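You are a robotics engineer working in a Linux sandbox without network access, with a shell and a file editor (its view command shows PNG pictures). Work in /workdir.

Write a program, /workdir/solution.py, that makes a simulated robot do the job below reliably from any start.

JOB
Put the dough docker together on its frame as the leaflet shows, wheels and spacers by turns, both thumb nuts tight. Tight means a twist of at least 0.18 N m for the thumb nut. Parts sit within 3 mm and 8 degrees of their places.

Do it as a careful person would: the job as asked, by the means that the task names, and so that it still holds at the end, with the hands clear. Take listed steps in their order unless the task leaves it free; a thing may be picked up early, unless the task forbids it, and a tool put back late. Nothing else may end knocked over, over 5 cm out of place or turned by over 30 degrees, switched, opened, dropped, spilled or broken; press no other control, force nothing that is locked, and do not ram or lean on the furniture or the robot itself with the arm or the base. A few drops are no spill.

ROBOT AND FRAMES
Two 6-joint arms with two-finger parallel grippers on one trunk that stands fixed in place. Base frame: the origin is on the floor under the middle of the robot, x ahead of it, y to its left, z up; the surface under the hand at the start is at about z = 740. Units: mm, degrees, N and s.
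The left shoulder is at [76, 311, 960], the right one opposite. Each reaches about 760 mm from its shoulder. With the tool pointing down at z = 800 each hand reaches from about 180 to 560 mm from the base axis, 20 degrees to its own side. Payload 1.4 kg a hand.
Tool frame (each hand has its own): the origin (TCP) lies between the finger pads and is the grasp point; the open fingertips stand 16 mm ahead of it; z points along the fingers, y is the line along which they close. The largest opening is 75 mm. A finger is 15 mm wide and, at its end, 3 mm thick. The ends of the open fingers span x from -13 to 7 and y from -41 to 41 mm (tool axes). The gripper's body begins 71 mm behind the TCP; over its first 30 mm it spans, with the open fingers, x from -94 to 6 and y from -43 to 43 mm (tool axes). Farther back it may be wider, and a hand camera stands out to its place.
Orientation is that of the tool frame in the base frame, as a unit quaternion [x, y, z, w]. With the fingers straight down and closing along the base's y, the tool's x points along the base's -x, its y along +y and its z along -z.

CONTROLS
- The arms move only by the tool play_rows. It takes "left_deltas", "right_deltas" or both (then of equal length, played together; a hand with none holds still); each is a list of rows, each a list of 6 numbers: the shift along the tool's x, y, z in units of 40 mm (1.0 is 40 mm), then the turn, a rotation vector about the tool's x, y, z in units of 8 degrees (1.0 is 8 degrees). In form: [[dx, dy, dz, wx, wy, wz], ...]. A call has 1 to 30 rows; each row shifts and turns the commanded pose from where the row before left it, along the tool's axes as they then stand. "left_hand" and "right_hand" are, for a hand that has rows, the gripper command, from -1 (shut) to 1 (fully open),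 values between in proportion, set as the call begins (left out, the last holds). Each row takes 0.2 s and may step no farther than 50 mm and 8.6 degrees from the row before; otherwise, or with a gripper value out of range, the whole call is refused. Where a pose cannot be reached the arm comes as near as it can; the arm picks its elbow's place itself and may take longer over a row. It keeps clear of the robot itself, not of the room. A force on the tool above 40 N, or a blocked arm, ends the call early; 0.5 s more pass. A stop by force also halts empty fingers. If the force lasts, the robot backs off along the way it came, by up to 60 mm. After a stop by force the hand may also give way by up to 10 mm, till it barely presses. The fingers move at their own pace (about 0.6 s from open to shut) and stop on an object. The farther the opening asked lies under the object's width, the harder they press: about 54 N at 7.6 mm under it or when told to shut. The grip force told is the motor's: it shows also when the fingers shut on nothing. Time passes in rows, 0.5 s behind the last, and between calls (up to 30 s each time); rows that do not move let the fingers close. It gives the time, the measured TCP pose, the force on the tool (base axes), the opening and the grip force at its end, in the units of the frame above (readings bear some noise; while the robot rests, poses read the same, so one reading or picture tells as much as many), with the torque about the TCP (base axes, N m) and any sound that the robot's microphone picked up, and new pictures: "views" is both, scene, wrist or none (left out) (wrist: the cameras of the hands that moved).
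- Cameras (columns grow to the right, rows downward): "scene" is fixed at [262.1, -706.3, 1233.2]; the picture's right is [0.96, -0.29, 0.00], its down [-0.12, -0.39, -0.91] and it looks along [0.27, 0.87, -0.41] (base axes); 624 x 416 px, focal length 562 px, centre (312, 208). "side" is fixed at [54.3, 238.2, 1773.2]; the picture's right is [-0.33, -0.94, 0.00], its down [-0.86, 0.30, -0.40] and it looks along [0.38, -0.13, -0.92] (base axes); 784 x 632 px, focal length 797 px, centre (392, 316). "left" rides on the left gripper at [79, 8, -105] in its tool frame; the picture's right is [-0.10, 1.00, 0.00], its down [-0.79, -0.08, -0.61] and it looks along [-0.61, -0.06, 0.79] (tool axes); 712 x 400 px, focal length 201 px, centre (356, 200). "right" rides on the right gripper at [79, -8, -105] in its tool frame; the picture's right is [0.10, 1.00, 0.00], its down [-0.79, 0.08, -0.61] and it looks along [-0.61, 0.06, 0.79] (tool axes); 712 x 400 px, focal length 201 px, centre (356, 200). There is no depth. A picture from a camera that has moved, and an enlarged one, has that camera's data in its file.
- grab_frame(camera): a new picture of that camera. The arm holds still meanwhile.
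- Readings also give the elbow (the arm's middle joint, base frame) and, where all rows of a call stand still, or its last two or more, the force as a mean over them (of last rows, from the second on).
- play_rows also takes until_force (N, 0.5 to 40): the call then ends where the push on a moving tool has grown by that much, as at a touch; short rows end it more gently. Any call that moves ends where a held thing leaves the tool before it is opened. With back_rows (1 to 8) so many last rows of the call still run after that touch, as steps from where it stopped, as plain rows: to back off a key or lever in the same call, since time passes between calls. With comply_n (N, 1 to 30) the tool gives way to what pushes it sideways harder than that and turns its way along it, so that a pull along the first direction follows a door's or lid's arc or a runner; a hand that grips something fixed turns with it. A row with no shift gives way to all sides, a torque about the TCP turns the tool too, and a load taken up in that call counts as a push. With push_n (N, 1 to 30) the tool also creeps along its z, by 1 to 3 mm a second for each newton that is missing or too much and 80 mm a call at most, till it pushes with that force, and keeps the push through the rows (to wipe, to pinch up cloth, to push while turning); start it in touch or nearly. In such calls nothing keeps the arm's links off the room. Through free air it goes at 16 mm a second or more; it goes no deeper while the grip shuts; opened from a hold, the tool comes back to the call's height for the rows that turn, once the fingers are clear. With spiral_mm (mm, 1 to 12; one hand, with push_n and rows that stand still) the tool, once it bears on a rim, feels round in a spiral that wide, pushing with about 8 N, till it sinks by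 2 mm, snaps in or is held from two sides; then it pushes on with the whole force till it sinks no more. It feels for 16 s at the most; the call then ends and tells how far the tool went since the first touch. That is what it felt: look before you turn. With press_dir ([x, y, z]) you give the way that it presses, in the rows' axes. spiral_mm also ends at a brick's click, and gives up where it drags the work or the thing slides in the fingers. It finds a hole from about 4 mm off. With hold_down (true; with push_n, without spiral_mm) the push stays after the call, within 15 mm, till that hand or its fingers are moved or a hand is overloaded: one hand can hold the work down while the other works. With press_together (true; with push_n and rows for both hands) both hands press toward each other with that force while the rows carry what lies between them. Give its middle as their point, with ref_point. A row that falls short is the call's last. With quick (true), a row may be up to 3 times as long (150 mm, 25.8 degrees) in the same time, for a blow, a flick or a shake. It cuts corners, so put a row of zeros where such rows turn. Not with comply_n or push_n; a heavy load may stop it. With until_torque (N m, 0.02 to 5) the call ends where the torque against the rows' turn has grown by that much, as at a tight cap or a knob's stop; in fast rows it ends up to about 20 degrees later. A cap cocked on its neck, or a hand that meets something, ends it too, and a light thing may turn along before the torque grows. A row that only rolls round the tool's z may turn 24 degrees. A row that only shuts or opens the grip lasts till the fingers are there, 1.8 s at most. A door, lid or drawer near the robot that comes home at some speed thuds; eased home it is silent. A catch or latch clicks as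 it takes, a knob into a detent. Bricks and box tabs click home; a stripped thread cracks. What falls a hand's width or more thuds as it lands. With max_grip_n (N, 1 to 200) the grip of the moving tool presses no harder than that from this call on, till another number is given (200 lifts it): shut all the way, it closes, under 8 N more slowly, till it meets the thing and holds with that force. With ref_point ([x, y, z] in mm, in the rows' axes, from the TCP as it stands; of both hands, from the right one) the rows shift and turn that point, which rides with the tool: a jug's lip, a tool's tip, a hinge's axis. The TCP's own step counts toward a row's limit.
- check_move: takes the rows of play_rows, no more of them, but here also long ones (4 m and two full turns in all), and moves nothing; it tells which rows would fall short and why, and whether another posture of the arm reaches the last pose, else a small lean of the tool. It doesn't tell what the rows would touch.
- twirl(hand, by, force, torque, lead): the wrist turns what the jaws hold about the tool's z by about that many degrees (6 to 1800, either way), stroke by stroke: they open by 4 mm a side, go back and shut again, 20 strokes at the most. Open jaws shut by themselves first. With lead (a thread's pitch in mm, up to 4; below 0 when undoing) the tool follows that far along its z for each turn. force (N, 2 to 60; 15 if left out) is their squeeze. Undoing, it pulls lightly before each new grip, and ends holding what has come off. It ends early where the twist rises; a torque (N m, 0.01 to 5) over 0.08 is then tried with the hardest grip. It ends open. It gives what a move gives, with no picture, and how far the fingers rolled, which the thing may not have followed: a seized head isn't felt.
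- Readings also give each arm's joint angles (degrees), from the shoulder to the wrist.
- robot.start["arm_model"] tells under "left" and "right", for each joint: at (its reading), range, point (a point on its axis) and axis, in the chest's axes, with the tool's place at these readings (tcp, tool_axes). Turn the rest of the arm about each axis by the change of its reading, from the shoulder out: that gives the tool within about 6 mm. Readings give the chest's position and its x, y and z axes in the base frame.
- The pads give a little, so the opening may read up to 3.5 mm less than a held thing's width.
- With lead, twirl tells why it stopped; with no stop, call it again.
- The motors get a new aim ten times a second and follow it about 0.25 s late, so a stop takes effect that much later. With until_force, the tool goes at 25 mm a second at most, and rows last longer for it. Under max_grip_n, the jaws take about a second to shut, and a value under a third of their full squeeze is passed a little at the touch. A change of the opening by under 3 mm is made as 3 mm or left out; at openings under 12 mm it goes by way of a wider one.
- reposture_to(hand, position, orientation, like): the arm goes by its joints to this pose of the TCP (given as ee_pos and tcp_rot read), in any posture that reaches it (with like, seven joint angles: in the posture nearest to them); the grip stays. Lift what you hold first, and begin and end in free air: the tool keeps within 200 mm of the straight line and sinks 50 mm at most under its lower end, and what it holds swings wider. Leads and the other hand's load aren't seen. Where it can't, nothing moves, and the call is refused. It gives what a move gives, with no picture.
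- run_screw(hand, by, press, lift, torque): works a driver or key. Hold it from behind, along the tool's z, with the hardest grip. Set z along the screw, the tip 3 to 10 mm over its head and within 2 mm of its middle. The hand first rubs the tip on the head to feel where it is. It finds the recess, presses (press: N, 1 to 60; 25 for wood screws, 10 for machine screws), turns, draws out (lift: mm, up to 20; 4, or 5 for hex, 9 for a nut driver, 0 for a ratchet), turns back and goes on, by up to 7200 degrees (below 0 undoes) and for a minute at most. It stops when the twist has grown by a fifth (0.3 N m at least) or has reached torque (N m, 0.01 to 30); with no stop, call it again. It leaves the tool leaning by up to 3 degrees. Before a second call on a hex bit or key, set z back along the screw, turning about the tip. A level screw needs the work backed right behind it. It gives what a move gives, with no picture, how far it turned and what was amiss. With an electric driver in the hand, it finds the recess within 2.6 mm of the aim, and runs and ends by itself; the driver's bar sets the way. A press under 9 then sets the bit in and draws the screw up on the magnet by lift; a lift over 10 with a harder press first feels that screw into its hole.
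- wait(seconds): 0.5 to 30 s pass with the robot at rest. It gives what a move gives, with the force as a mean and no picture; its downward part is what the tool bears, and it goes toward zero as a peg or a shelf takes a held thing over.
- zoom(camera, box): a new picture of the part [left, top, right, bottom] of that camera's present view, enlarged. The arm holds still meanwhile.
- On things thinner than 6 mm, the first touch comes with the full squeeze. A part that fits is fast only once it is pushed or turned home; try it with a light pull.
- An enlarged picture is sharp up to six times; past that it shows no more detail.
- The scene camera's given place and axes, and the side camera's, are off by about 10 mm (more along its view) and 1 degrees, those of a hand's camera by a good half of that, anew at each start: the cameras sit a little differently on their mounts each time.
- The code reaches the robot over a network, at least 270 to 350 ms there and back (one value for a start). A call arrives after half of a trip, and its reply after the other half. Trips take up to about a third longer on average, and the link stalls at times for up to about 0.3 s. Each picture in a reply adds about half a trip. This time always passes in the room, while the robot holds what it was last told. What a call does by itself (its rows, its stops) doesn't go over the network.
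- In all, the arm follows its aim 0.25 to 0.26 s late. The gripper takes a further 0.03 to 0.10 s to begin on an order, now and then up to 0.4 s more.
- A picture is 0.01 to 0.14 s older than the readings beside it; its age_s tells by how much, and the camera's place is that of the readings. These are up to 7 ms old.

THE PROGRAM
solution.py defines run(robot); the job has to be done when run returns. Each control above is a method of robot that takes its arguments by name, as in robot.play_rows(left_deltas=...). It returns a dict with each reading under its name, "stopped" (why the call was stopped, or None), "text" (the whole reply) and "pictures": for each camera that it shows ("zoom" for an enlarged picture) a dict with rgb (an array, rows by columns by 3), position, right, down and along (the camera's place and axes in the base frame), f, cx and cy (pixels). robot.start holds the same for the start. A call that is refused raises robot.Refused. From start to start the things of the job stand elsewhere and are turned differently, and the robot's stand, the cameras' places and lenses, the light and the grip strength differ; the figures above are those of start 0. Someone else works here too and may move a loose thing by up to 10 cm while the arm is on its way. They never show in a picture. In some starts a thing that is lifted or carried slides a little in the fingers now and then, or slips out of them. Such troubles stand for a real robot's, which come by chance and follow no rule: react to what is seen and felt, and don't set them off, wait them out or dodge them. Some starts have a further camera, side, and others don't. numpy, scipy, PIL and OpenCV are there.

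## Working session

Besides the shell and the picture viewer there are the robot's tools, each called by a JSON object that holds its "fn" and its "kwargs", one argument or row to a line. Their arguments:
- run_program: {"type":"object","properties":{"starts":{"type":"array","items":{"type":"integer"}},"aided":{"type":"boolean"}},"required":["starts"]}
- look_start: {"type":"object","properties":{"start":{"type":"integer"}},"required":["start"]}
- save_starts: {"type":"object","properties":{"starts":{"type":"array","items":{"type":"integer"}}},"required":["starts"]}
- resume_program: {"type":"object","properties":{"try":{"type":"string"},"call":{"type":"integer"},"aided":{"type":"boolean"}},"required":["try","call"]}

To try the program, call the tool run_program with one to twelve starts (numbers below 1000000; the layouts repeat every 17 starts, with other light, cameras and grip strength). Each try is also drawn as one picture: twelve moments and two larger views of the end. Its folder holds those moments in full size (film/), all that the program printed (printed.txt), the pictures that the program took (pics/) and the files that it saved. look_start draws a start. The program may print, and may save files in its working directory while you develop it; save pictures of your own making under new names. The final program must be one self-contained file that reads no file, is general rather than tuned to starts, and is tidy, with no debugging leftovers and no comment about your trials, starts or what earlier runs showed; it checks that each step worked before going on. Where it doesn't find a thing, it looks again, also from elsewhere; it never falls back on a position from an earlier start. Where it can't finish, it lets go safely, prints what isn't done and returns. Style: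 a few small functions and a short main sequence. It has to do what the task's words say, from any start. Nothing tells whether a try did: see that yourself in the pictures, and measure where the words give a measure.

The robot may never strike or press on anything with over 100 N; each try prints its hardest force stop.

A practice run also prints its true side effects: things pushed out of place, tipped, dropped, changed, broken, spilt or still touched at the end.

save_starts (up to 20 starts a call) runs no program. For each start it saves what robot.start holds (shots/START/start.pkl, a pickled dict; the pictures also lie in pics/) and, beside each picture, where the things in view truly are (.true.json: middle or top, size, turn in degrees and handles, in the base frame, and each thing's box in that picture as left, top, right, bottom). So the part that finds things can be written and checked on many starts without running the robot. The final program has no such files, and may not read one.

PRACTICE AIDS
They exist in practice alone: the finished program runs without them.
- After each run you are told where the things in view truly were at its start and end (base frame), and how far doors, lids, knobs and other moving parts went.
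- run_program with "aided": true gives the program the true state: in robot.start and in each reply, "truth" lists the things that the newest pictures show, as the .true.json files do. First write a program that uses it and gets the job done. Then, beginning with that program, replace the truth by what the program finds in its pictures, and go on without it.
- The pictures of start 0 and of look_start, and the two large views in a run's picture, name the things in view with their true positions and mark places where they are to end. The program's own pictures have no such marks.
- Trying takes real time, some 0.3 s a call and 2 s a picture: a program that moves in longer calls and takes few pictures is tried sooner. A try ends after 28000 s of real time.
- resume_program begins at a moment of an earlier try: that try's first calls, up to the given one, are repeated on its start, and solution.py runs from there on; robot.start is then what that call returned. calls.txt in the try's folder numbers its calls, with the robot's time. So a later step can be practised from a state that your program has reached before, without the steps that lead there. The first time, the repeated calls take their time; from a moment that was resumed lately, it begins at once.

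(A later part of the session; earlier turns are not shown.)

```bash
cd /workdir; ls; wc -l src/*.py
```

```text
__pycache__
a.png
b.png
build.sh
d1.py
d2.py
dimfit.py
dimfit2.py
dimfit3.py
dump.py
exp1.py
exp10.py
exp2.py
exp3.py
exp4.py
exp5.py
exp6.py
exp7.py
exp8.py
exp9.py
explib.py
kfit.py
kin.py
m_scene0.png
m_scene1.png
m_side0.png
m_side1.png
meas.py
mont.py
n0.png
n11.png
n2.png
n7.png
nestfit.py
old
pics
plot.py
runs
shots
solution.py
src
start0
t10.py
t11.py
t12.py
t13.py
t14.py
t15.py
t16.py
t17.py
t18.py
t2.py
t3.py
t4.py
t5.py
t6.py
t7.py
t8.py
t9.py
t_ik.py
v1.py
vis.py
  167 src/a_geo.py
  189 src/b_fit.py
  107 src/c_models.py
  214 src/d_arm.py
   58 src/dev.py
   83 src/e_calib.py
  106 src/f_kinds.py
  176 src/g_see.py
  101 src/h_plan.py
 1201 total
```

```bash
cd /workdir; cat src/a_geo.py src/b_fit.py
```

```text
"""Puts the dough docker together: wheels and spacers by turns, handle, side plate, two thumb nuts.

Everything is measured with the hand cameras. Outline models of the parts are fitted to the
pictures, and views of the frame's wooden nest calibrate each arm's joint offsets.
Units are mm and radians; a pose is a 4 x 4 matrix, and most helpers also take stacks of them.
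"""
from dataclasses import dataclass, field
from functools import cache

import cv2
import numpy as np
from numpy.linalg import norm
from scipy import ndimage
from scipy.optimize import least_squares
from scipy.spatial.transform import Rotation

DEG = np.pi / 180
X, Y, Z = np.eye(3)
TABLE = 740.0
NEST_HEIGHT = 19.0
ROD_Y, POST_Y, STUD_TOP = 26.0, -26.0, 107.5    # in the nest's axes, from the middle of its top


class Trouble(Exception):
    """A step did not work; it may be tried again."""


# ---------------------------------------------------------------- poses

def rot(v):
    v = np.asarray(v, float)
    return Rotation.from_rotvec(v.reshape(-1, 3)).as_matrix().reshape(v.shape + (3,))


def rotvec(R):
    return Rotation.from_matrix(R.reshape(-1, 3, 3)).as_rotvec().reshape(R.shape[:-1])


def pose(R=np.eye(3), p=(0, 0, 0)):
    R, p = np.asarray(R, float), np.asarray(p, float)
    T = np.zeros(np.broadcast_shapes(R.shape[:-2], p.shape[:-1]) + (4, 4))
    T[..., :3, :3], T[..., :3, 3], T[..., 3, 3] = R, p, 1
    return T


def inv(T):
    return np.linalg.inv(T)


def apply(T, points):
    """Points (n x 3) as seen from outside the pose T."""
    return np.asarray(points, float) @ np.swapaxes(T[..., :3, :3], -1, -2) + T[..., None, :3, 3]


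def at(T, point):
    return T[..., :3, :3] @ np.asarray(point, float) + T[..., :3, 3]


def corners(T, half):
    return apply(T, (np.array(list(np.ndindex(2, 2, 2))) * 2 - 1) * np.asarray(half, float))


def skin(eight, step):
    """Points at most a step apart on the surface of a block with these eight corners."""
    points = np.reshape(eight, (2, 2, 2, 3))
    for axis in range(3):
        a, b = np.moveaxis(points, axis, 0)
        points = np.linspace(a, b, int(2 + norm(b - a, axis=-1).max() / step), axis=axis)
    outer = np.pad(np.zeros(np.array(points.shape[:3]) - 2, bool), 1, constant_values=True)
    return points[outer]


def spins(n, axis=Z):
    return pose(rot(np.outer(np.arange(n) * 2 * np.pi / n, axis)))


def shifted(T, by):
    return pose(p=by) @ T


def turned(T, v, about):
    R = rot(v)
    return pose(R, about - R @ about) @ T


def twist(T):
    return np.concatenate([T[..., :3, 3], rotvec(T[..., :3, :3])], -1)


def untwist(x):
    return pose(rot(x[..., 3:]), x[..., :3])


def unit(v):
    return v / (norm(v, axis=-1, keepdims=True) + 1e-12)


def bearing(v):
    return np.arctan2(v[..., 1], v[..., 0])


def wrap(angle, period=2 * np.pi):
    return (angle + period / 2) % period - period / 2


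def angle_about(axis, a, b):
    """The turn about an axis that takes direction a towards direction b."""
    return np.arctan2(np.cross(a, b) @ axis, (a * b).sum(-1) - (a @ axis) * (b @ axis))


def turn_onto(a, b):
    """Rotation vector of the shortest turn from direction a to direction b."""
    axis = np.cross(a, b)
    return unit(axis) * np.arctan2(norm(axis), a @ b)


def pointing(p, heading, tilt):
    """The tool at p, leaning from straight down towards the heading, its fingers closing level."""
    R = rot(np.multiply.outer(heading, Z)) @ rot(np.multiply.outer(tilt, -Y)) @ np.diag([-1.0, 1, -1])
    return pose(R, p)


def between(A, B, mm, deg):
    """Poses on the straight way from A (left out) to B, in steps of at most that size."""
    v, d = rotvec(A[:3, :3].T @ B[:3, :3]), B[:3, 3] - A[:3, 3]
    n = int(max(1, np.ceil(norm(d) / mm), np.ceil(norm(v) / DEG / deg)))
    s = np.arange(1, n + 1)[:, None] / n
    return pose(A[:3, :3] @ rot(v * s), A[:3, 3] + d * s)


class Solid:
    """A box, or an upright cylinder if only its radius and half height are given."""

    def __init__(self, half, T=np.eye(4)):
        self.half, self.pose = np.array(half, float), T

    def placed(self, T):
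        return Solid(self.half, T @ self.pose)

    def points(self):
        """Points on its surface."""
        if len(self.half) == 3:
            return skin(corners(self.pose, self.half), max(6, self.half.max() / 6))
        radius, half = self.half
        upright = np.outer(np.linspace(-half, half, int(3 + half / 5)), Z) + radius * X
        return apply(self.pose @ spins(12), upright).reshape(-1, 3)

    def distance(self, points):
        local = abs((points - self.pose[:3, 3]) @ self.pose[:3, :3])
        if len(self.half) == 2:
            local = np.stack([np.hypot(local[..., 0], local[..., 1]), local[..., 2]], -1)
        beyond = local - self.half
        return norm(np.maximum(beyond, 0), axis=-1) + np.minimum(beyond.max(-1), 0)


def block(middle, half):
    return Solid(half, pose(p=middle))


def clearance(solids, clouds, margins=0):
    """For each cloud of points, how far it stays from the solids, less its points' margins."""
    least = np.full(clouds.shape[:-2], np.inf)
    for solid in solids:
        least = np.minimum(least, (solid.distance(clouds) - margins).min(-1))
    return least


# ---------------------------------------------------------------- fitting outlines to pictures

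# Weights on the logarithm of red, green and blue that are larger inside a thing than beside it.
WOOD, STEEL, GREEN = (1, 0, -1), (-1, 0, 1), (-0.6, 1, -0.4)
LIGHT, DARK, ANY = (0.33, 0.33, 0.33), (-0.33, -0.33, -0.33), (0, 0, 0)


class Picture:
    def __init__(self, shot):
        self.rgb = shot['rgb'][..., :3].astype(np.float32)
        self.f, self.centre = shot['f'], np.array([shot['cx'], shot['cy']]) - 0.5
        self.size = np.array(self.rgb.shape[1::-1])
        self.free = np.pad(np.ones(self.size[::-1] - 8, np.uint8), 4)
        axes = np.array([shot['right'], shot['down'], shot['along']]).T
        self.read_pose = pose(Rotation.from_matrix(axes).as_matrix(), shot['position'])

    def project(self, points):
        return self.f * points[..., :2] / np.maximum(points[..., 2:], 1) + self.centre

    def hide(self, points):
        """Leaves out what is covered by a block with these corners."""
        hull = cv2.convexHull(self.project(points).round().astype(np.int32))
        cv2.fillConvexPoly(self.free, hull, 0)
        cv2.polylines(self.free, [hull], True, 0, int(3 + self.f / 100))

    def shows(self, pixels):
        pixels = np.clip(pixels, 0, self.size - 1).astype(int)
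        return self.free[pixels[..., 1], pixels[..., 0]] > 0

    def sample(self, pixels):
        grid = pixels.reshape(len(pixels), -1, 2).astype(np.float32)
        colours = cv2.remap(self.rgb, grid, None, cv2.INTER_LINEAR, borderMode=cv2.BORDER_REPLICATE)
        return colours.reshape(pixels.shape[:-1] + (3,))


# An outline has a row for each sample: its place, its direction, the way outwards and the tone inside.

def line(a, b, out, tone, step=3.0):
    a, b = np.array(a, float), np.array(b, float)
    n = max(2, int(norm(b - a) / step))
    places = a + np.outer((np.arange(n) + 0.5) / n, b - a)
    return np.c_[places, np.tile(np.r_[unit(b - a), out, tone], (n, 1))]


def circle(centre, radius, tone, n=48):
    """A level circle, or with a radius for each of the n samples any closed curve round the centre."""
    angle = np.arange(n) * 2 * np.pi / n
    out = np.c_[np.cos(angle), np.sin(angle), 0 * angle]
    places = centre + np.reshape(radius, (-1, 1)) * out
    along = unit(np.roll(places, -1, 0) - np.roll(places, 1, 0))
    return np.c_[places, along, np.cross(along, Z), np.tile(tone, (n, 1))]


def drum(radius, half, eye, tone, n=48, bevel=0.0):
    """The rims of an upright cylinder: its silhouette, and the near edge of the face that shows."""
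    rows = []
    for s in (-1, 1):
        rim, lip = circle(s * (half - bevel) * Z, radius, tone, n), circle(s * half * Z, radius - bevel, tone, n)
        rim[:, 8] = lip[:, 8] = s
        view, face = eye - rim[:, :3], s * eye[2] > half
        side, slope = (view[:, :2] * rim[:, 6:8]).sum(1) > 0, (view * rim[:, 6:9]).sum(1) > 0
        rows += [rim[side != slope], lip[slope != face], toneless(lip[slope & face & (side | (bevel > 0))])]
    return np.vstack(rows)


def toneless(outline):
    return np.c_[outline[:, :9], 0 * outline[:, 9:]]


def rounded(outline, radius, eye):
    """The silhouette of a body that lies this much outside the one outlined, with round edges."""
    normal = unit(np.cross(outline[:, 3:6], outline[:, :3] - eye))
    normal *= np.sign((normal * outline[:, 6:9]).sum(1, keepdims=True))
    return np.c_[outline[:, :3] + radius * normal, outline[:, 3:6], normal, outline[:, 9:]]


def moved(outline, T):
    return np.c_[apply(T, outline[:, :3]), outline[:, 3:6] @ T[:3, :3].T, outline[:, 6:9] @ T[:3, :3].T, outline[:, 9:]]


def clear_of(solids, outline, eye, behind=70):
    """The samples that have no solid in front of them, nor within this distance behind them."""
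    rays = outline[:, None, :3] + unit(outline[:, None, :3] - eye) * np.arange(-90, behind + 1, 3.0)[:, None]
    return outline[clearance(solids, rays) > 0]


def flanks(a, b, radii, eye, tone, step=3.0):
    """The two silhouette lines of a cylinder or slim cone from a to b."""
    a, b = np.array(a, float), np.array(b, float)
    ra, rb = np.broadcast_to(radii, 2)
    axis = unit(b - a)
    along = (eye - a) @ axis
    view = eye - a - along * axis
    cos = np.clip((ra + (rb - ra) * along / norm(b - a)) / norm(view), -1, 1)
    outs = [cos * unit(view) + s * np.sqrt(1 - cos ** 2) * np.cross(axis, unit(view)) for s in (-1, 1)]
    return np.vstack([line(a + ra * o, b + rb * o, o, tone, step) for o in outs])


def box(low, high, eye, tone, inner=None, step=3.0):
    """The silhouette of a box and, with a tone for them, the edges between its visible faces."""
    ends = np.array([low, high], float)
    seen = np.array([eye < ends[0], eye > ends[1]])
    rows = [np.zeros((0, 12))]
    for k, a, b in np.ndindex(3, 2, 2):
        i, j = (k + 1) % 3, (k + 2) % 3
        faces = int(seen[a, i]) + int(seen[b, j])
        if faces == 1 or (faces == 2 and inner is not None):
            edge, out = ends.copy(), np.zeros(3)
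            edge[:, i], edge[:, j], out[i], out[j] = ends[a, i], ends[b, j], 2 * a - 1, 2 * b - 1
            rows.append(line(*edge, out, tone if faces == 1 else inner, step))
    return np.vstack(rows)


def contour(picture, T, outline):
    """Pixels and outward normals of an outline whose pose in the camera is T."""
    points = apply(T, outline[:, :3])
    pixels = picture.project(points)
    along = picture.project(points + 0.1 * outline[:, 3:6] @ T[:3, :3].T) - pixels
    out = picture.project(points + 0.1 * outline[:, 6:9] @ T[:3, :3].T) - pixels
    normals = unit(np.c_[along[:, 1], -along[:, 0]])
    return pixels, normals * np.where((normals * out).sum(1) < 0, -1, 1)[:, None]


def find_edges(picture, pixels, normals, tones, reach):
    """For each sample, how far along its normal the best edge of the right tone lies, and its weight."""
    k = np.arange(-reach - 3, reach + 4.0)
    base = pixels[:, None] + k[:, None] * normals[:, None]
    across = np.c_[-normals[:, 1], normals[:, 0]][:, None]
    profile = sum(picture.sample(base + a * across) for a in (-1, 0, 1)) / 3
    slope = norm(profile[:, 2:] - profile[:, :-2], axis=2)[:, 1:-1]
    tone = (np.log(profile + 8) * tones[:, None]).sum(2)
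    drop = (tone[:, :-6] + tone[:, 1:-5] - tone[:, 6:] - tone[:, 5:-1]) / 2
    right_tone = np.where(tones.any(1)[:, None], np.clip(drop / 0.25, 0, 1), 1)
    middle = slope[:, 1:-1]
    strength = middle / (middle + 12) * right_tone * (middle >= slope[:, :-2]) * (middle >= slope[:, 2:])
    best = np.argmax(strength * np.exp(-0.5 * (k[3:-3] / (0.9 * reach)) ** 2), 1)
    rows = np.arange(len(pixels))
    a, b, c = (slope[rows, best + i] for i in range(3))
    offset = k[3:-3][best] + np.clip(0.5 * (a - c) / np.minimum(a - 2 * b + c, -1e-3), -0.5, 0.5)
    return offset, np.clip((strength[rows, best] - 0.2) / 0.4, 0, 1)


def fit(model, picture, T, sigma, reaches=(16, 11, 7, 5, 3, 3)):
    """Refines the pose T of a model in the camera; sigma tells how far it may be off, in its own axes.

    Returns the pose, the share of the outline that was found, and the pose's information matrix.
    """
    start, prior = T, np.diag(1 / np.square(sigma))
    for reach in reaches:
        outline = model(inv(T)[:3, 3])
        pixels, normals = contour(picture, T, outline)
        seen = picture.shows(pixels)
        if seen.sum() < 12:
            return start, 0.0, prior
        outline, pixels, normals = outline[seen], pixels[seen], normals[seen]
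        offset, found = find_edges(picture, pixels, normals, outline[:, 9:], reach)
        edges = pixels + offset[:, None] * normals
        for step in range(5):
            points = apply(T, outline[:, :3])
            miss = ((edges - picture.project(points)) * normals).sum(1)
            pull = np.c_[normals, -(normals * points[:, :2]).sum(1) / points[:, 2]]
            pull = pull * picture.f / points[:, 2:] @ T[:3, :3]
            jacobian = np.c_[pull, np.cross(outline[:, :3], pull)]
            scale = max(0.7, 0.5 * reach * 0.7 ** step) if reach > 3 else 0.7
            weight = found / (1 + (miss / scale) ** 2) ** 2 / (2 * scale) ** 2
            information = jacobian.T @ (jacobian * weight[:, None]) + prior
            T = T @ untwist(np.linalg.solve(
                information, jacobian.T @ (weight * miss) + prior @ twist(inv(T) @ start)))
    return T, np.sum((found > 0.3) & (abs(miss) < 1.5)) / max(seen.sum(), 0.5 * len(seen)), information


def slide(model, picture, T, reach):
    """Swings a pose about the camera, by up to reach pixels, to where the model's tones match best."""
    outline = model(inv(T)[:3, 3])
    outline = outline[::1 + len(outline) // 200]
    pixels, normals = contour(picture, T, outline)
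    step = max(1.0, reach / 20)
    k = np.arange(-reach, reach + 1, step)
    shifts = np.stack(np.meshgrid(k, k), -1).reshape(-1, 2)
    places, gap = pixels[:, None] + shifts, max(3, 1.5 * step) * normals[:, None]
    contrast = np.log(picture.sample(places - gap) + 8) - np.log(picture.sample(places + gap) + 8)
    tones = outline[:, None, 9:]
    match = np.where(tones.any(2), (contrast * tones).sum(2), abs(contrast).mean(2))
    match = np.clip(match / 0.3, -1, 1) * picture.shows(places)
    middle = np.clip(pixels, 0, picture.size).mean(0) - picture.centre
    best = middle + shifts[np.argmax(match.mean(0))]
    return pose(rot(turn_onto(np.r_[middle, picture.f], np.r_[best, picture.f]))) @ T
```

```bash
cd /workdir; cat src/c_models.py src/d_arm.py
```

```text
# ---------------------------------------------------------------- outlines of the things, as seen from an eye

LEANING = pose(rot(30 * DEG * Y))


def nest_outline(eye):
    rows = []
    for s in (-1, 1):
        x, tone = (40.3 * s, LIGHT) if s * eye[0] > 40 else (39.4 * s, WOOD)
        rows.append(line([x, -70, 0], [x, 70, 0], s * X, tone))
        y, tone = (71.0 * s, LIGHT) if s * eye[1] > 71 else (70.8 * s, WOOD)
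        rows.append(line([-39, y, 0], [39, y, 0], s * Y, tone))
        rows.append(line([13.3 * s, -39, 0], [13.3 * s, 39, 0], s * X, STEEL))
        rows.append(line([-13, 39.9 * s, 0], [13, 39.9 * s, 0], s * Y, STEEL))
    return np.vstack(rows + [post_outline(eye), flanks([0, ROD_Y, 4], [0, ROD_Y, 92], 3.98, eye, ANY)])


def post_outline(eye):
    edges = box([-4, POST_Y - 4, 2], [4, POST_Y + 4, 86], eye, ANY)
    return edges[abs(edges[:, 5]) > 0.9]


def stud_outline(eye, y):
    foot = circle([0, y, STUD_TOP - 12.4], 3.98, ANY, 32)
    return np.vstack([circle([0, y, STUD_TOP], 3, ANY, 24), flanks([0, y, 97], [0, y, 105], 3.98, eye, ANY, 0.8),
                      foot[(unit(eye - foot[:, :3]) * foot[:, 6:9]).sum(1) > 0.2]])


def frame_outline(eye):
    return np.vstack([nest_outline(eye), stud_outline(eye, ROD_Y), stud_outline(eye, POST_Y)])


def board_outline(eye):
    return box([-94, -99, -9], [94, 99, 0], eye, WOOD, ANY, 4)


def leaflet_outline(eye):
    """It leans back from its lower edge."""
    up = LEANING[:3, 2]
    return np.vstack([line(-210 * Y, 210 * Y, -up, LIGHT, 4), line(297 * up - 210 * Y, 297 * up + 210 * Y, up, ANY, 12)]
                     + [line(s * 210 * Y, s * 210 * Y + 297 * up, s * Y, ANY, 6) for s in (-1, 1)])


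def finger_outline(opening):
    rows = []
    for s in (-1, 1):
        def place(x, thickness, z):
            return x, s * (opening / 2 + thickness), z
        rows += [line(place(5.06, 0.8, 13.6), place(5.06, 2.2, 13.6), X + Z, DARK, 0.3),
                 line(place(5.0, 3.49, 10), place(5.29, 7.62, -13.7), s * Y, DARK, 1.5),
                 line(place(5.29, 7.62, -13.7), place(5.6, 16.34, -35), s * Y, DARK, 1.5),
                 line(place(-7.86, 0, 13.17), place(-40.66, 1.47, -25), -s * Y, DARK, 2)]
    return np.vstack(rows)


def bore(centre, radius, half, eye, tone):
    """The mouth of a hole on the face that is turned to the eye, if there is one."""
    return circle(centre + np.sign(eye[2]) * half * Z, radius, tone, 32)[:32 * (abs(eye[2]) > half + 8)]


def wheel_outline(eye):
    spikes = []
    for out in rot(np.outer(range(10), 36 * DEG * Z)) @ X:
        view = unit(25.89 * out - eye)
        side = unit(np.cross(view, out))
        end = np.cross(side, view)
        tip = 25.89 * out + 1.77 * end
        spikes += [flanks(18.5 * out, 25.89 * out, (3.17, 1.77), eye, LIGHT, 1.4),
                   line(tip - 0.3 * side, tip + 0.3 * side, end, LIGHT)]
    return np.vstack([clear_of([Solid((17, 6))], np.vstack(spikes), eye), drum(17, 6, eye, LIGHT, 90),
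                      bore(0, 4.45, 6, eye, DARK)])


def spacer_outline(eye):
    return np.vstack([drum(9.47, 6.02, eye, GREEN, 64), flanks(-5.3 * Z, 5.3 * Z, 9.47, eye, GREEN, 0.9),
                      bore(0, 4.47, 6.02, eye, DARK)])


def nut_outline(eye):
    """The knob is centred on the origin, with the brass boss below it."""
    lobes = 13.95 - 0.77 * np.maximum(0, np.cos(np.arange(96) * 30 * DEG) + 0.06)
    boss = np.vstack([drum(8, 9.53, eye, WOOD), flanks(-9.53 * Z, -5.5 * Z, 8, eye, WOOD, 0.5)])
    boss = boss[boss[:, 2] < 0]
    return np.vstack([drum(lobes, 5.5, eye, DARK, 96, 0.93), bore(0, 4.24, 5.5 if eye[2] > 0 else 9.53, eye, ANY),
                      clear_of([Solid((13.3, 5.3))], boss, eye) if eye[2] > -5.5 else boss])


def plate_outline(eye):
    half = np.array([12.7, 38.7, 2.3])
    return np.vstack([box(-half, half, eye, ANY, ANY, 1.7)] + [bore(y * Y, 4.8, 2.37, eye, ANY) for y in (-26, 26)])


def handle_outline(eye):
    """The tube lies along z, the grip along x."""
    half, along = np.array([6.52, 6.52, 42.5]), pose(rot(90 * DEG * Y))
    tube = rounded(box(-half, half, eye, GREEN, step=2.3), 2.6, eye)
    own = at(inv(along), eye)
    end = drum(6.1, 113.4, own, GREEN, 32)
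    end = end[end[:, 9:].any(1)]
    grip = np.vstack([flanks(17.9 * Z, 34.1 * Z, (7.75, 11.3), own, GREEN, 2.3),
                      flanks(34.1 * Z, 113.4 * Z, 11.3, own, GREEN, 2.3), rounded(end[end[:, 2] > 0], 5.2, own)])
    mouth = [line(R @ [4.5, -4, 0], R @ [4.5, 4, 0], R @ X, DARK, 1.6) for R in rot(np.outer(range(4), 90 * DEG * Z))]
    mouth = moved(np.vstack(mouth), pose(p=np.sign(eye[2]) * 45.1 * Z))[:20 * (abs(eye[2]) > 70)]
    return np.vstack([clear_of([Solid((11.3, 48), along @ pose(p=60 * Z))], tube, eye),
                      clear_of([Solid(half + 1)], moved(grip, along), eye), mouth])


# ---------------------------------------------------------------- an arm

JOINTS = [0, 1, 3, 4, 5, 6]
ELBOW_LEAST = 24 * DEG      # the arm is all but straight there
CROSSING = 892.0            # the height above which the hands cross the bench
FRICTION = np.array([0.12, 0.28, 0.1, 0.05, 0.14, 0.19]) * DEG      # how far each joint trails its aim


# Sections of a finger from its tip to its root: place along z, far edge, thickness.
FINGER = [(13.5, -8, 3.2), (-14, -31, 7.6), (-25, -41, 12), (-35, -54, 16.4), (-65, -94, 30)]


def hand_blocks(opening):
    """The fingers and the gripper's body in the tool's axes, as blocks of eight corners."""
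    blocks = [corners(pose(p=[-44, 0, -86]), [50, 43, 17]), corners(pose(p=[-44, 0, -170]), [28, 28, 67])]
    for s in (-1, 1):
        cuts = [[(x, s * (opening / 2 + y), z) for x in (far, 5.3) for y in (0, thick)] for z, far, thick in FINGER]
        blocks += [a + b for a, b in zip(cuts, cuts[1:])]
    return np.array(blocks)


@cache
def hand_points(opening):
    """Points all over the hand and its camera, with the margin that each is to keep from things."""
    blocks = hand_blocks(opening)
    camera = [corners(pose(p=[79, 0, -105]), [13, 21, 13]), corners(pose(p=[25, 0, -112]), [40, 8, 6])]
    points = np.vstack([skin(blocks[0], 12), skin(blocks[1], 22)] + [skin(b, 9) for b in [*blocks[2:], *camera]])
    points = points[np.unique(np.round(points / (5, 3, 5)), axis=0, return_index=True)[1]]
    return points, np.interp(points[:, 2], [-70, -20, 5], [2.5, 0.5, -1.5])


def in_plane(v, out):
    """Vectors in an arm's upright plane, as complex numbers: height + outwards * i."""
    return v[..., 2] + 1j * (v * out).sum(-1)


class Arm:
    """One arm with its camera. Poses are true ones: the readings corrected by the calibration."""

    def __init__(self, robot, side):
        self.robot, self.side = robot, side
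        start, model = robot.start, robot.start['arm_model'][side]
        chest = pose(np.array(start['chest axes']).T, start['chest position'])
        self.zero = np.array(model['at'])[JOINTS] * DEG
        self.limits = np.array(model['range'])[JOINTS].T * DEG
        self.limits[0, 2] = ELBOW_LEAST
        self.points = apply(chest, np.array(model['point'])[JOINTS])
        self.axes = unit(np.array(model['axis'])[JOINTS] @ chest[:3, :3].T)
        self.home = chest @ pose(Rotation.from_matrix(np.array(model['tool_axes']).T).as_matrix(), model['tcp'])
        self.base, self.out = self.points[0] * [1, 1, 0], np.cross(self.axes[1], Z)
        wrist = self.points[4] + (self.points[5] - self.points[4]) @ self.axes[4] * self.axes[4]
        bends = in_plane(np.vstack([self.points[1:4], wrist]) - self.base, self.out)
        self.wrist, self.shoulder, self.links = at(inv(self.home), wrist), bends[0], np.diff(bends)
        self.offsets, self.lead, self.sag = np.zeros((3, 6))
        self.take(start)
        self.target = self.aim = self.angles(self.read_pose)
        self.lens = Picture(start['pictures'][side])
        self.mount = self.nominal_mount = inv(self.read_pose) @ self.lens.read_pose

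    def take(self, reply):
        self.read_pose = pose(Rotation.from_quat(reply[self.side + '_tcp_rot']).as_matrix(),
                              reply[self.side + '_ee_pos'])
        self.opening, self.reply = reply[self.side + '_grip_width'], reply

    # kinematics

    def forward(self, q):
        """The tool's pose at these joint angles."""
        T, turns = np.eye(4), rot((q - self.zero)[..., None] * self.axes)
        for k, point in enumerate(self.points):
            T = T @ pose(turns[..., k, :, :], point - turns[..., k, :, :] @ point)
        return T @ self.home

    def angles(self, goal):
        """The joint angles for tool poses; the arm is stretched out where they are too far away."""
        wrist = at(goal, self.wrist) - self.base
        out = unit(wrist * [1, 1, 0])
        way = np.exp(1j * np.angle(in_plane(goal[..., :3, 2], out)))
        upper, fore, last = abs(self.links)
        span = in_plane(wrist, out) - last * way - self.shoulder
        cos = (upper ** 2 + abs(span) ** 2 - fore ** 2) / (2 * upper * abs(span))
        elbow = upper * span / abs(span) * np.exp(-1j * np.arccos(np.clip(cos, -1, 1)))
        pitches = np.angle(np.stack([elbow, span - elbow, way], -1) / self.links)
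        swivel = (bearing(out) - bearing(self.out))[..., None] * self.axes[0, 2]
        arm = rot(swivel * self.axes[0]) @ rot(pitches[..., 2:] * self.axes[1])
        rest = np.swapaxes(arm, -1, -2) @ goal[..., :3, :3] @ self.home[:3, :3].T
        yaw = angle_about(self.axes[4], self.axes[5], rest @ self.axes[5])
        roll = angle_about(self.axes[5], self.axes[4] @ rest, self.axes[4])
        turns = np.concatenate([swivel, np.diff(pitches, prepend=0), np.stack([yaw, roll], -1)], -1)
        middle = self.limits.mean(0)
        return middle + wrap(self.zero + turns - middle)

    def room(self, goal):
        """How far the joints stay from their limits at these true poses; below zero is out of reach."""
        q = self.angles(goal) - self.offsets
        return np.minimum(q - self.limits[0], self.limits[1] - q).min(-1)

    def azimuth(self, point):
        return bearing(point - self.base)

    @property
    def pose(self):
        return self.forward(self.angles(self.read_pose) + self.offsets)

    @property
    def goal(self):
        return self.forward(self.target + self.offsets)

    @property
    def miss(self):
        return (self.pose - self.goal)[:3, 3]

    # motion

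    def command(self, rows, opening=None, **options):
        if opening is not None:
            options[self.side + '_hand'] = float(np.clip(opening / 37.5 - 1, -1, 1))
        self.take(self.robot.play_rows(**{self.side + '_deltas': np.round(rows, 6).tolist()}, **options))
        if self.reply['stopped']:
            self.target = self.aim = self.angles(self.read_pose)
        return not self.reply['stopped']

    def play(self, path, free=True, **options):
        """Goes through these true poses, a row each, aiming off for friction and sag; tells whether all ran.

        After a free move, what it fell short by is taken into the sag.
        """
        for first in range(0, len(path), 30):
            aims = [self.aim]
            for q in self.angles(np.asarray(path[first:first + 30])) - self.offsets:
                self.lead = np.clip(self.lead + 3 * (q - self.target), -FRICTION, FRICTION)
                self.target, self.aim = q, q + self.lead + self.sag
                aims.append(self.aim)
            aims = self.forward(np.array(aims))
            if not self.command(twist(inv(aims[:-1]) @ aims[1:]) / np.repeat([40, 8 * DEG], 3), **options):
                return False
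        if free:
            gain = np.clip(0.25 * norm(self.miss), 0.35, 0.8)
            self.sag += gain * np.clip(self.target - self.angles(self.read_pose), -0.7 * DEG, 0.7 * DEG)
        return True

    def move(self, *goals, mm=30, deg=6, **options):
        """Goes straight through the goals, in rows of about that size."""
        path = [self.goal]
        for goal in goals:
            path += list(between(path[-1], goal, mm, deg))
        return self.play(path[1:], **options)

    def settle(self, within=1.0, tries=4):
        """Makes up for what is left of the way."""
        for _ in range(tries):
            if norm(self.miss) > within:
                self.move(self.goal)

    def arc(self, start, goal):
        """Poses along the straight line of the joint angles."""
        a, b = self.angles(start), self.angles(goal)
        return self.forward(np.linspace(a, b, int(2 + abs(b - a).max() / (15 * DEG))))

    def swing(self, goal, **options):
        return self.move(*self.arc(self.goal, goal)[1:], mm=38, deg=7, **options)

    def raised(self, T, by):
        """This much higher, and as much nearer to the robot as the arm's reach demands."""
        T = shifted(T, max(by, 0) * Z)
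        for _ in range(15):
            if self.angles(T)[2] - self.offsets[2] < ELBOW_LEAST:
                T = shifted(T, 4 * unit((self.base - T[:3, 3]) * [1, 1, 0]))
        return T

    def travel(self, goal, load=np.zeros((1, 3)), opening=None):
        """Goes up, across above the frame's studs and down to the goal; load is points that ride along."""
        points = np.vstack([hand_points(75)[0], load])

        def clear(T):
            return self.raised(T, CROSSING - apply(T, points)[:, 2].min())

        start = self.goal
        if norm((goal - start)[:2, 3]) < 12 and norm(twist(inv(start) @ goal)[3:]) < 6 * DEG:
            marks = []
        else:
            marks = [self.raised(start, min(40, (clear(start) - start)[2, 3]))]
            marks += [clear(T) for T in self.arc(clear(start), clear(goal))]
        if not self.move(*marks, goal, mm=36, deg=7, opening=opening):
            raise Trouble(f'the {self.side} arm was stopped: {self.reply["stopped"]}')

    def grip(self, opening, rows=3, **options):
        self.command(np.zeros((rows, 6)), opening, **options)

    # seeing

    @property
    def camera(self):
        return self.pose @ self.mount

    def look(self, points=None, with_hand=False):
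        """A picture, enlarged on these points, with the camera's true pose; it waits for the arm to rest."""
        box = np.r_[0, 0, self.lens.size]
        if points is not None:
            pixels = np.clip(self.lens.project(apply(inv(self.camera), points)), 0, self.lens.size)
            size = self.lens.size * np.clip((np.ptp(pixels, axis=0) / self.lens.size).max(), 1 / 6, 1)
            corner = np.clip((pixels.min(0) + pixels.max(0) - size) / 2, 0, self.lens.size - size)
            box = np.r_[corner, corner + size]
        for _ in range(4):
            picture = Picture(self.robot.zoom(camera=self.side, box=box.tolist())['pictures']['zoom'])
            before, self.read_pose = self.read_pose, picture.read_pose @ inv(self.nominal_mount)
            if norm(before[:3, 3] - self.read_pose[:3, 3]) < 1:
                break
        picture.joints, picture.pose = self.angles(self.read_pose), self.camera
        for piece in [] if with_hand else hand_blocks(self.opening):
            picture.hide(apply(inv(self.mount), piece))
        return picture
```

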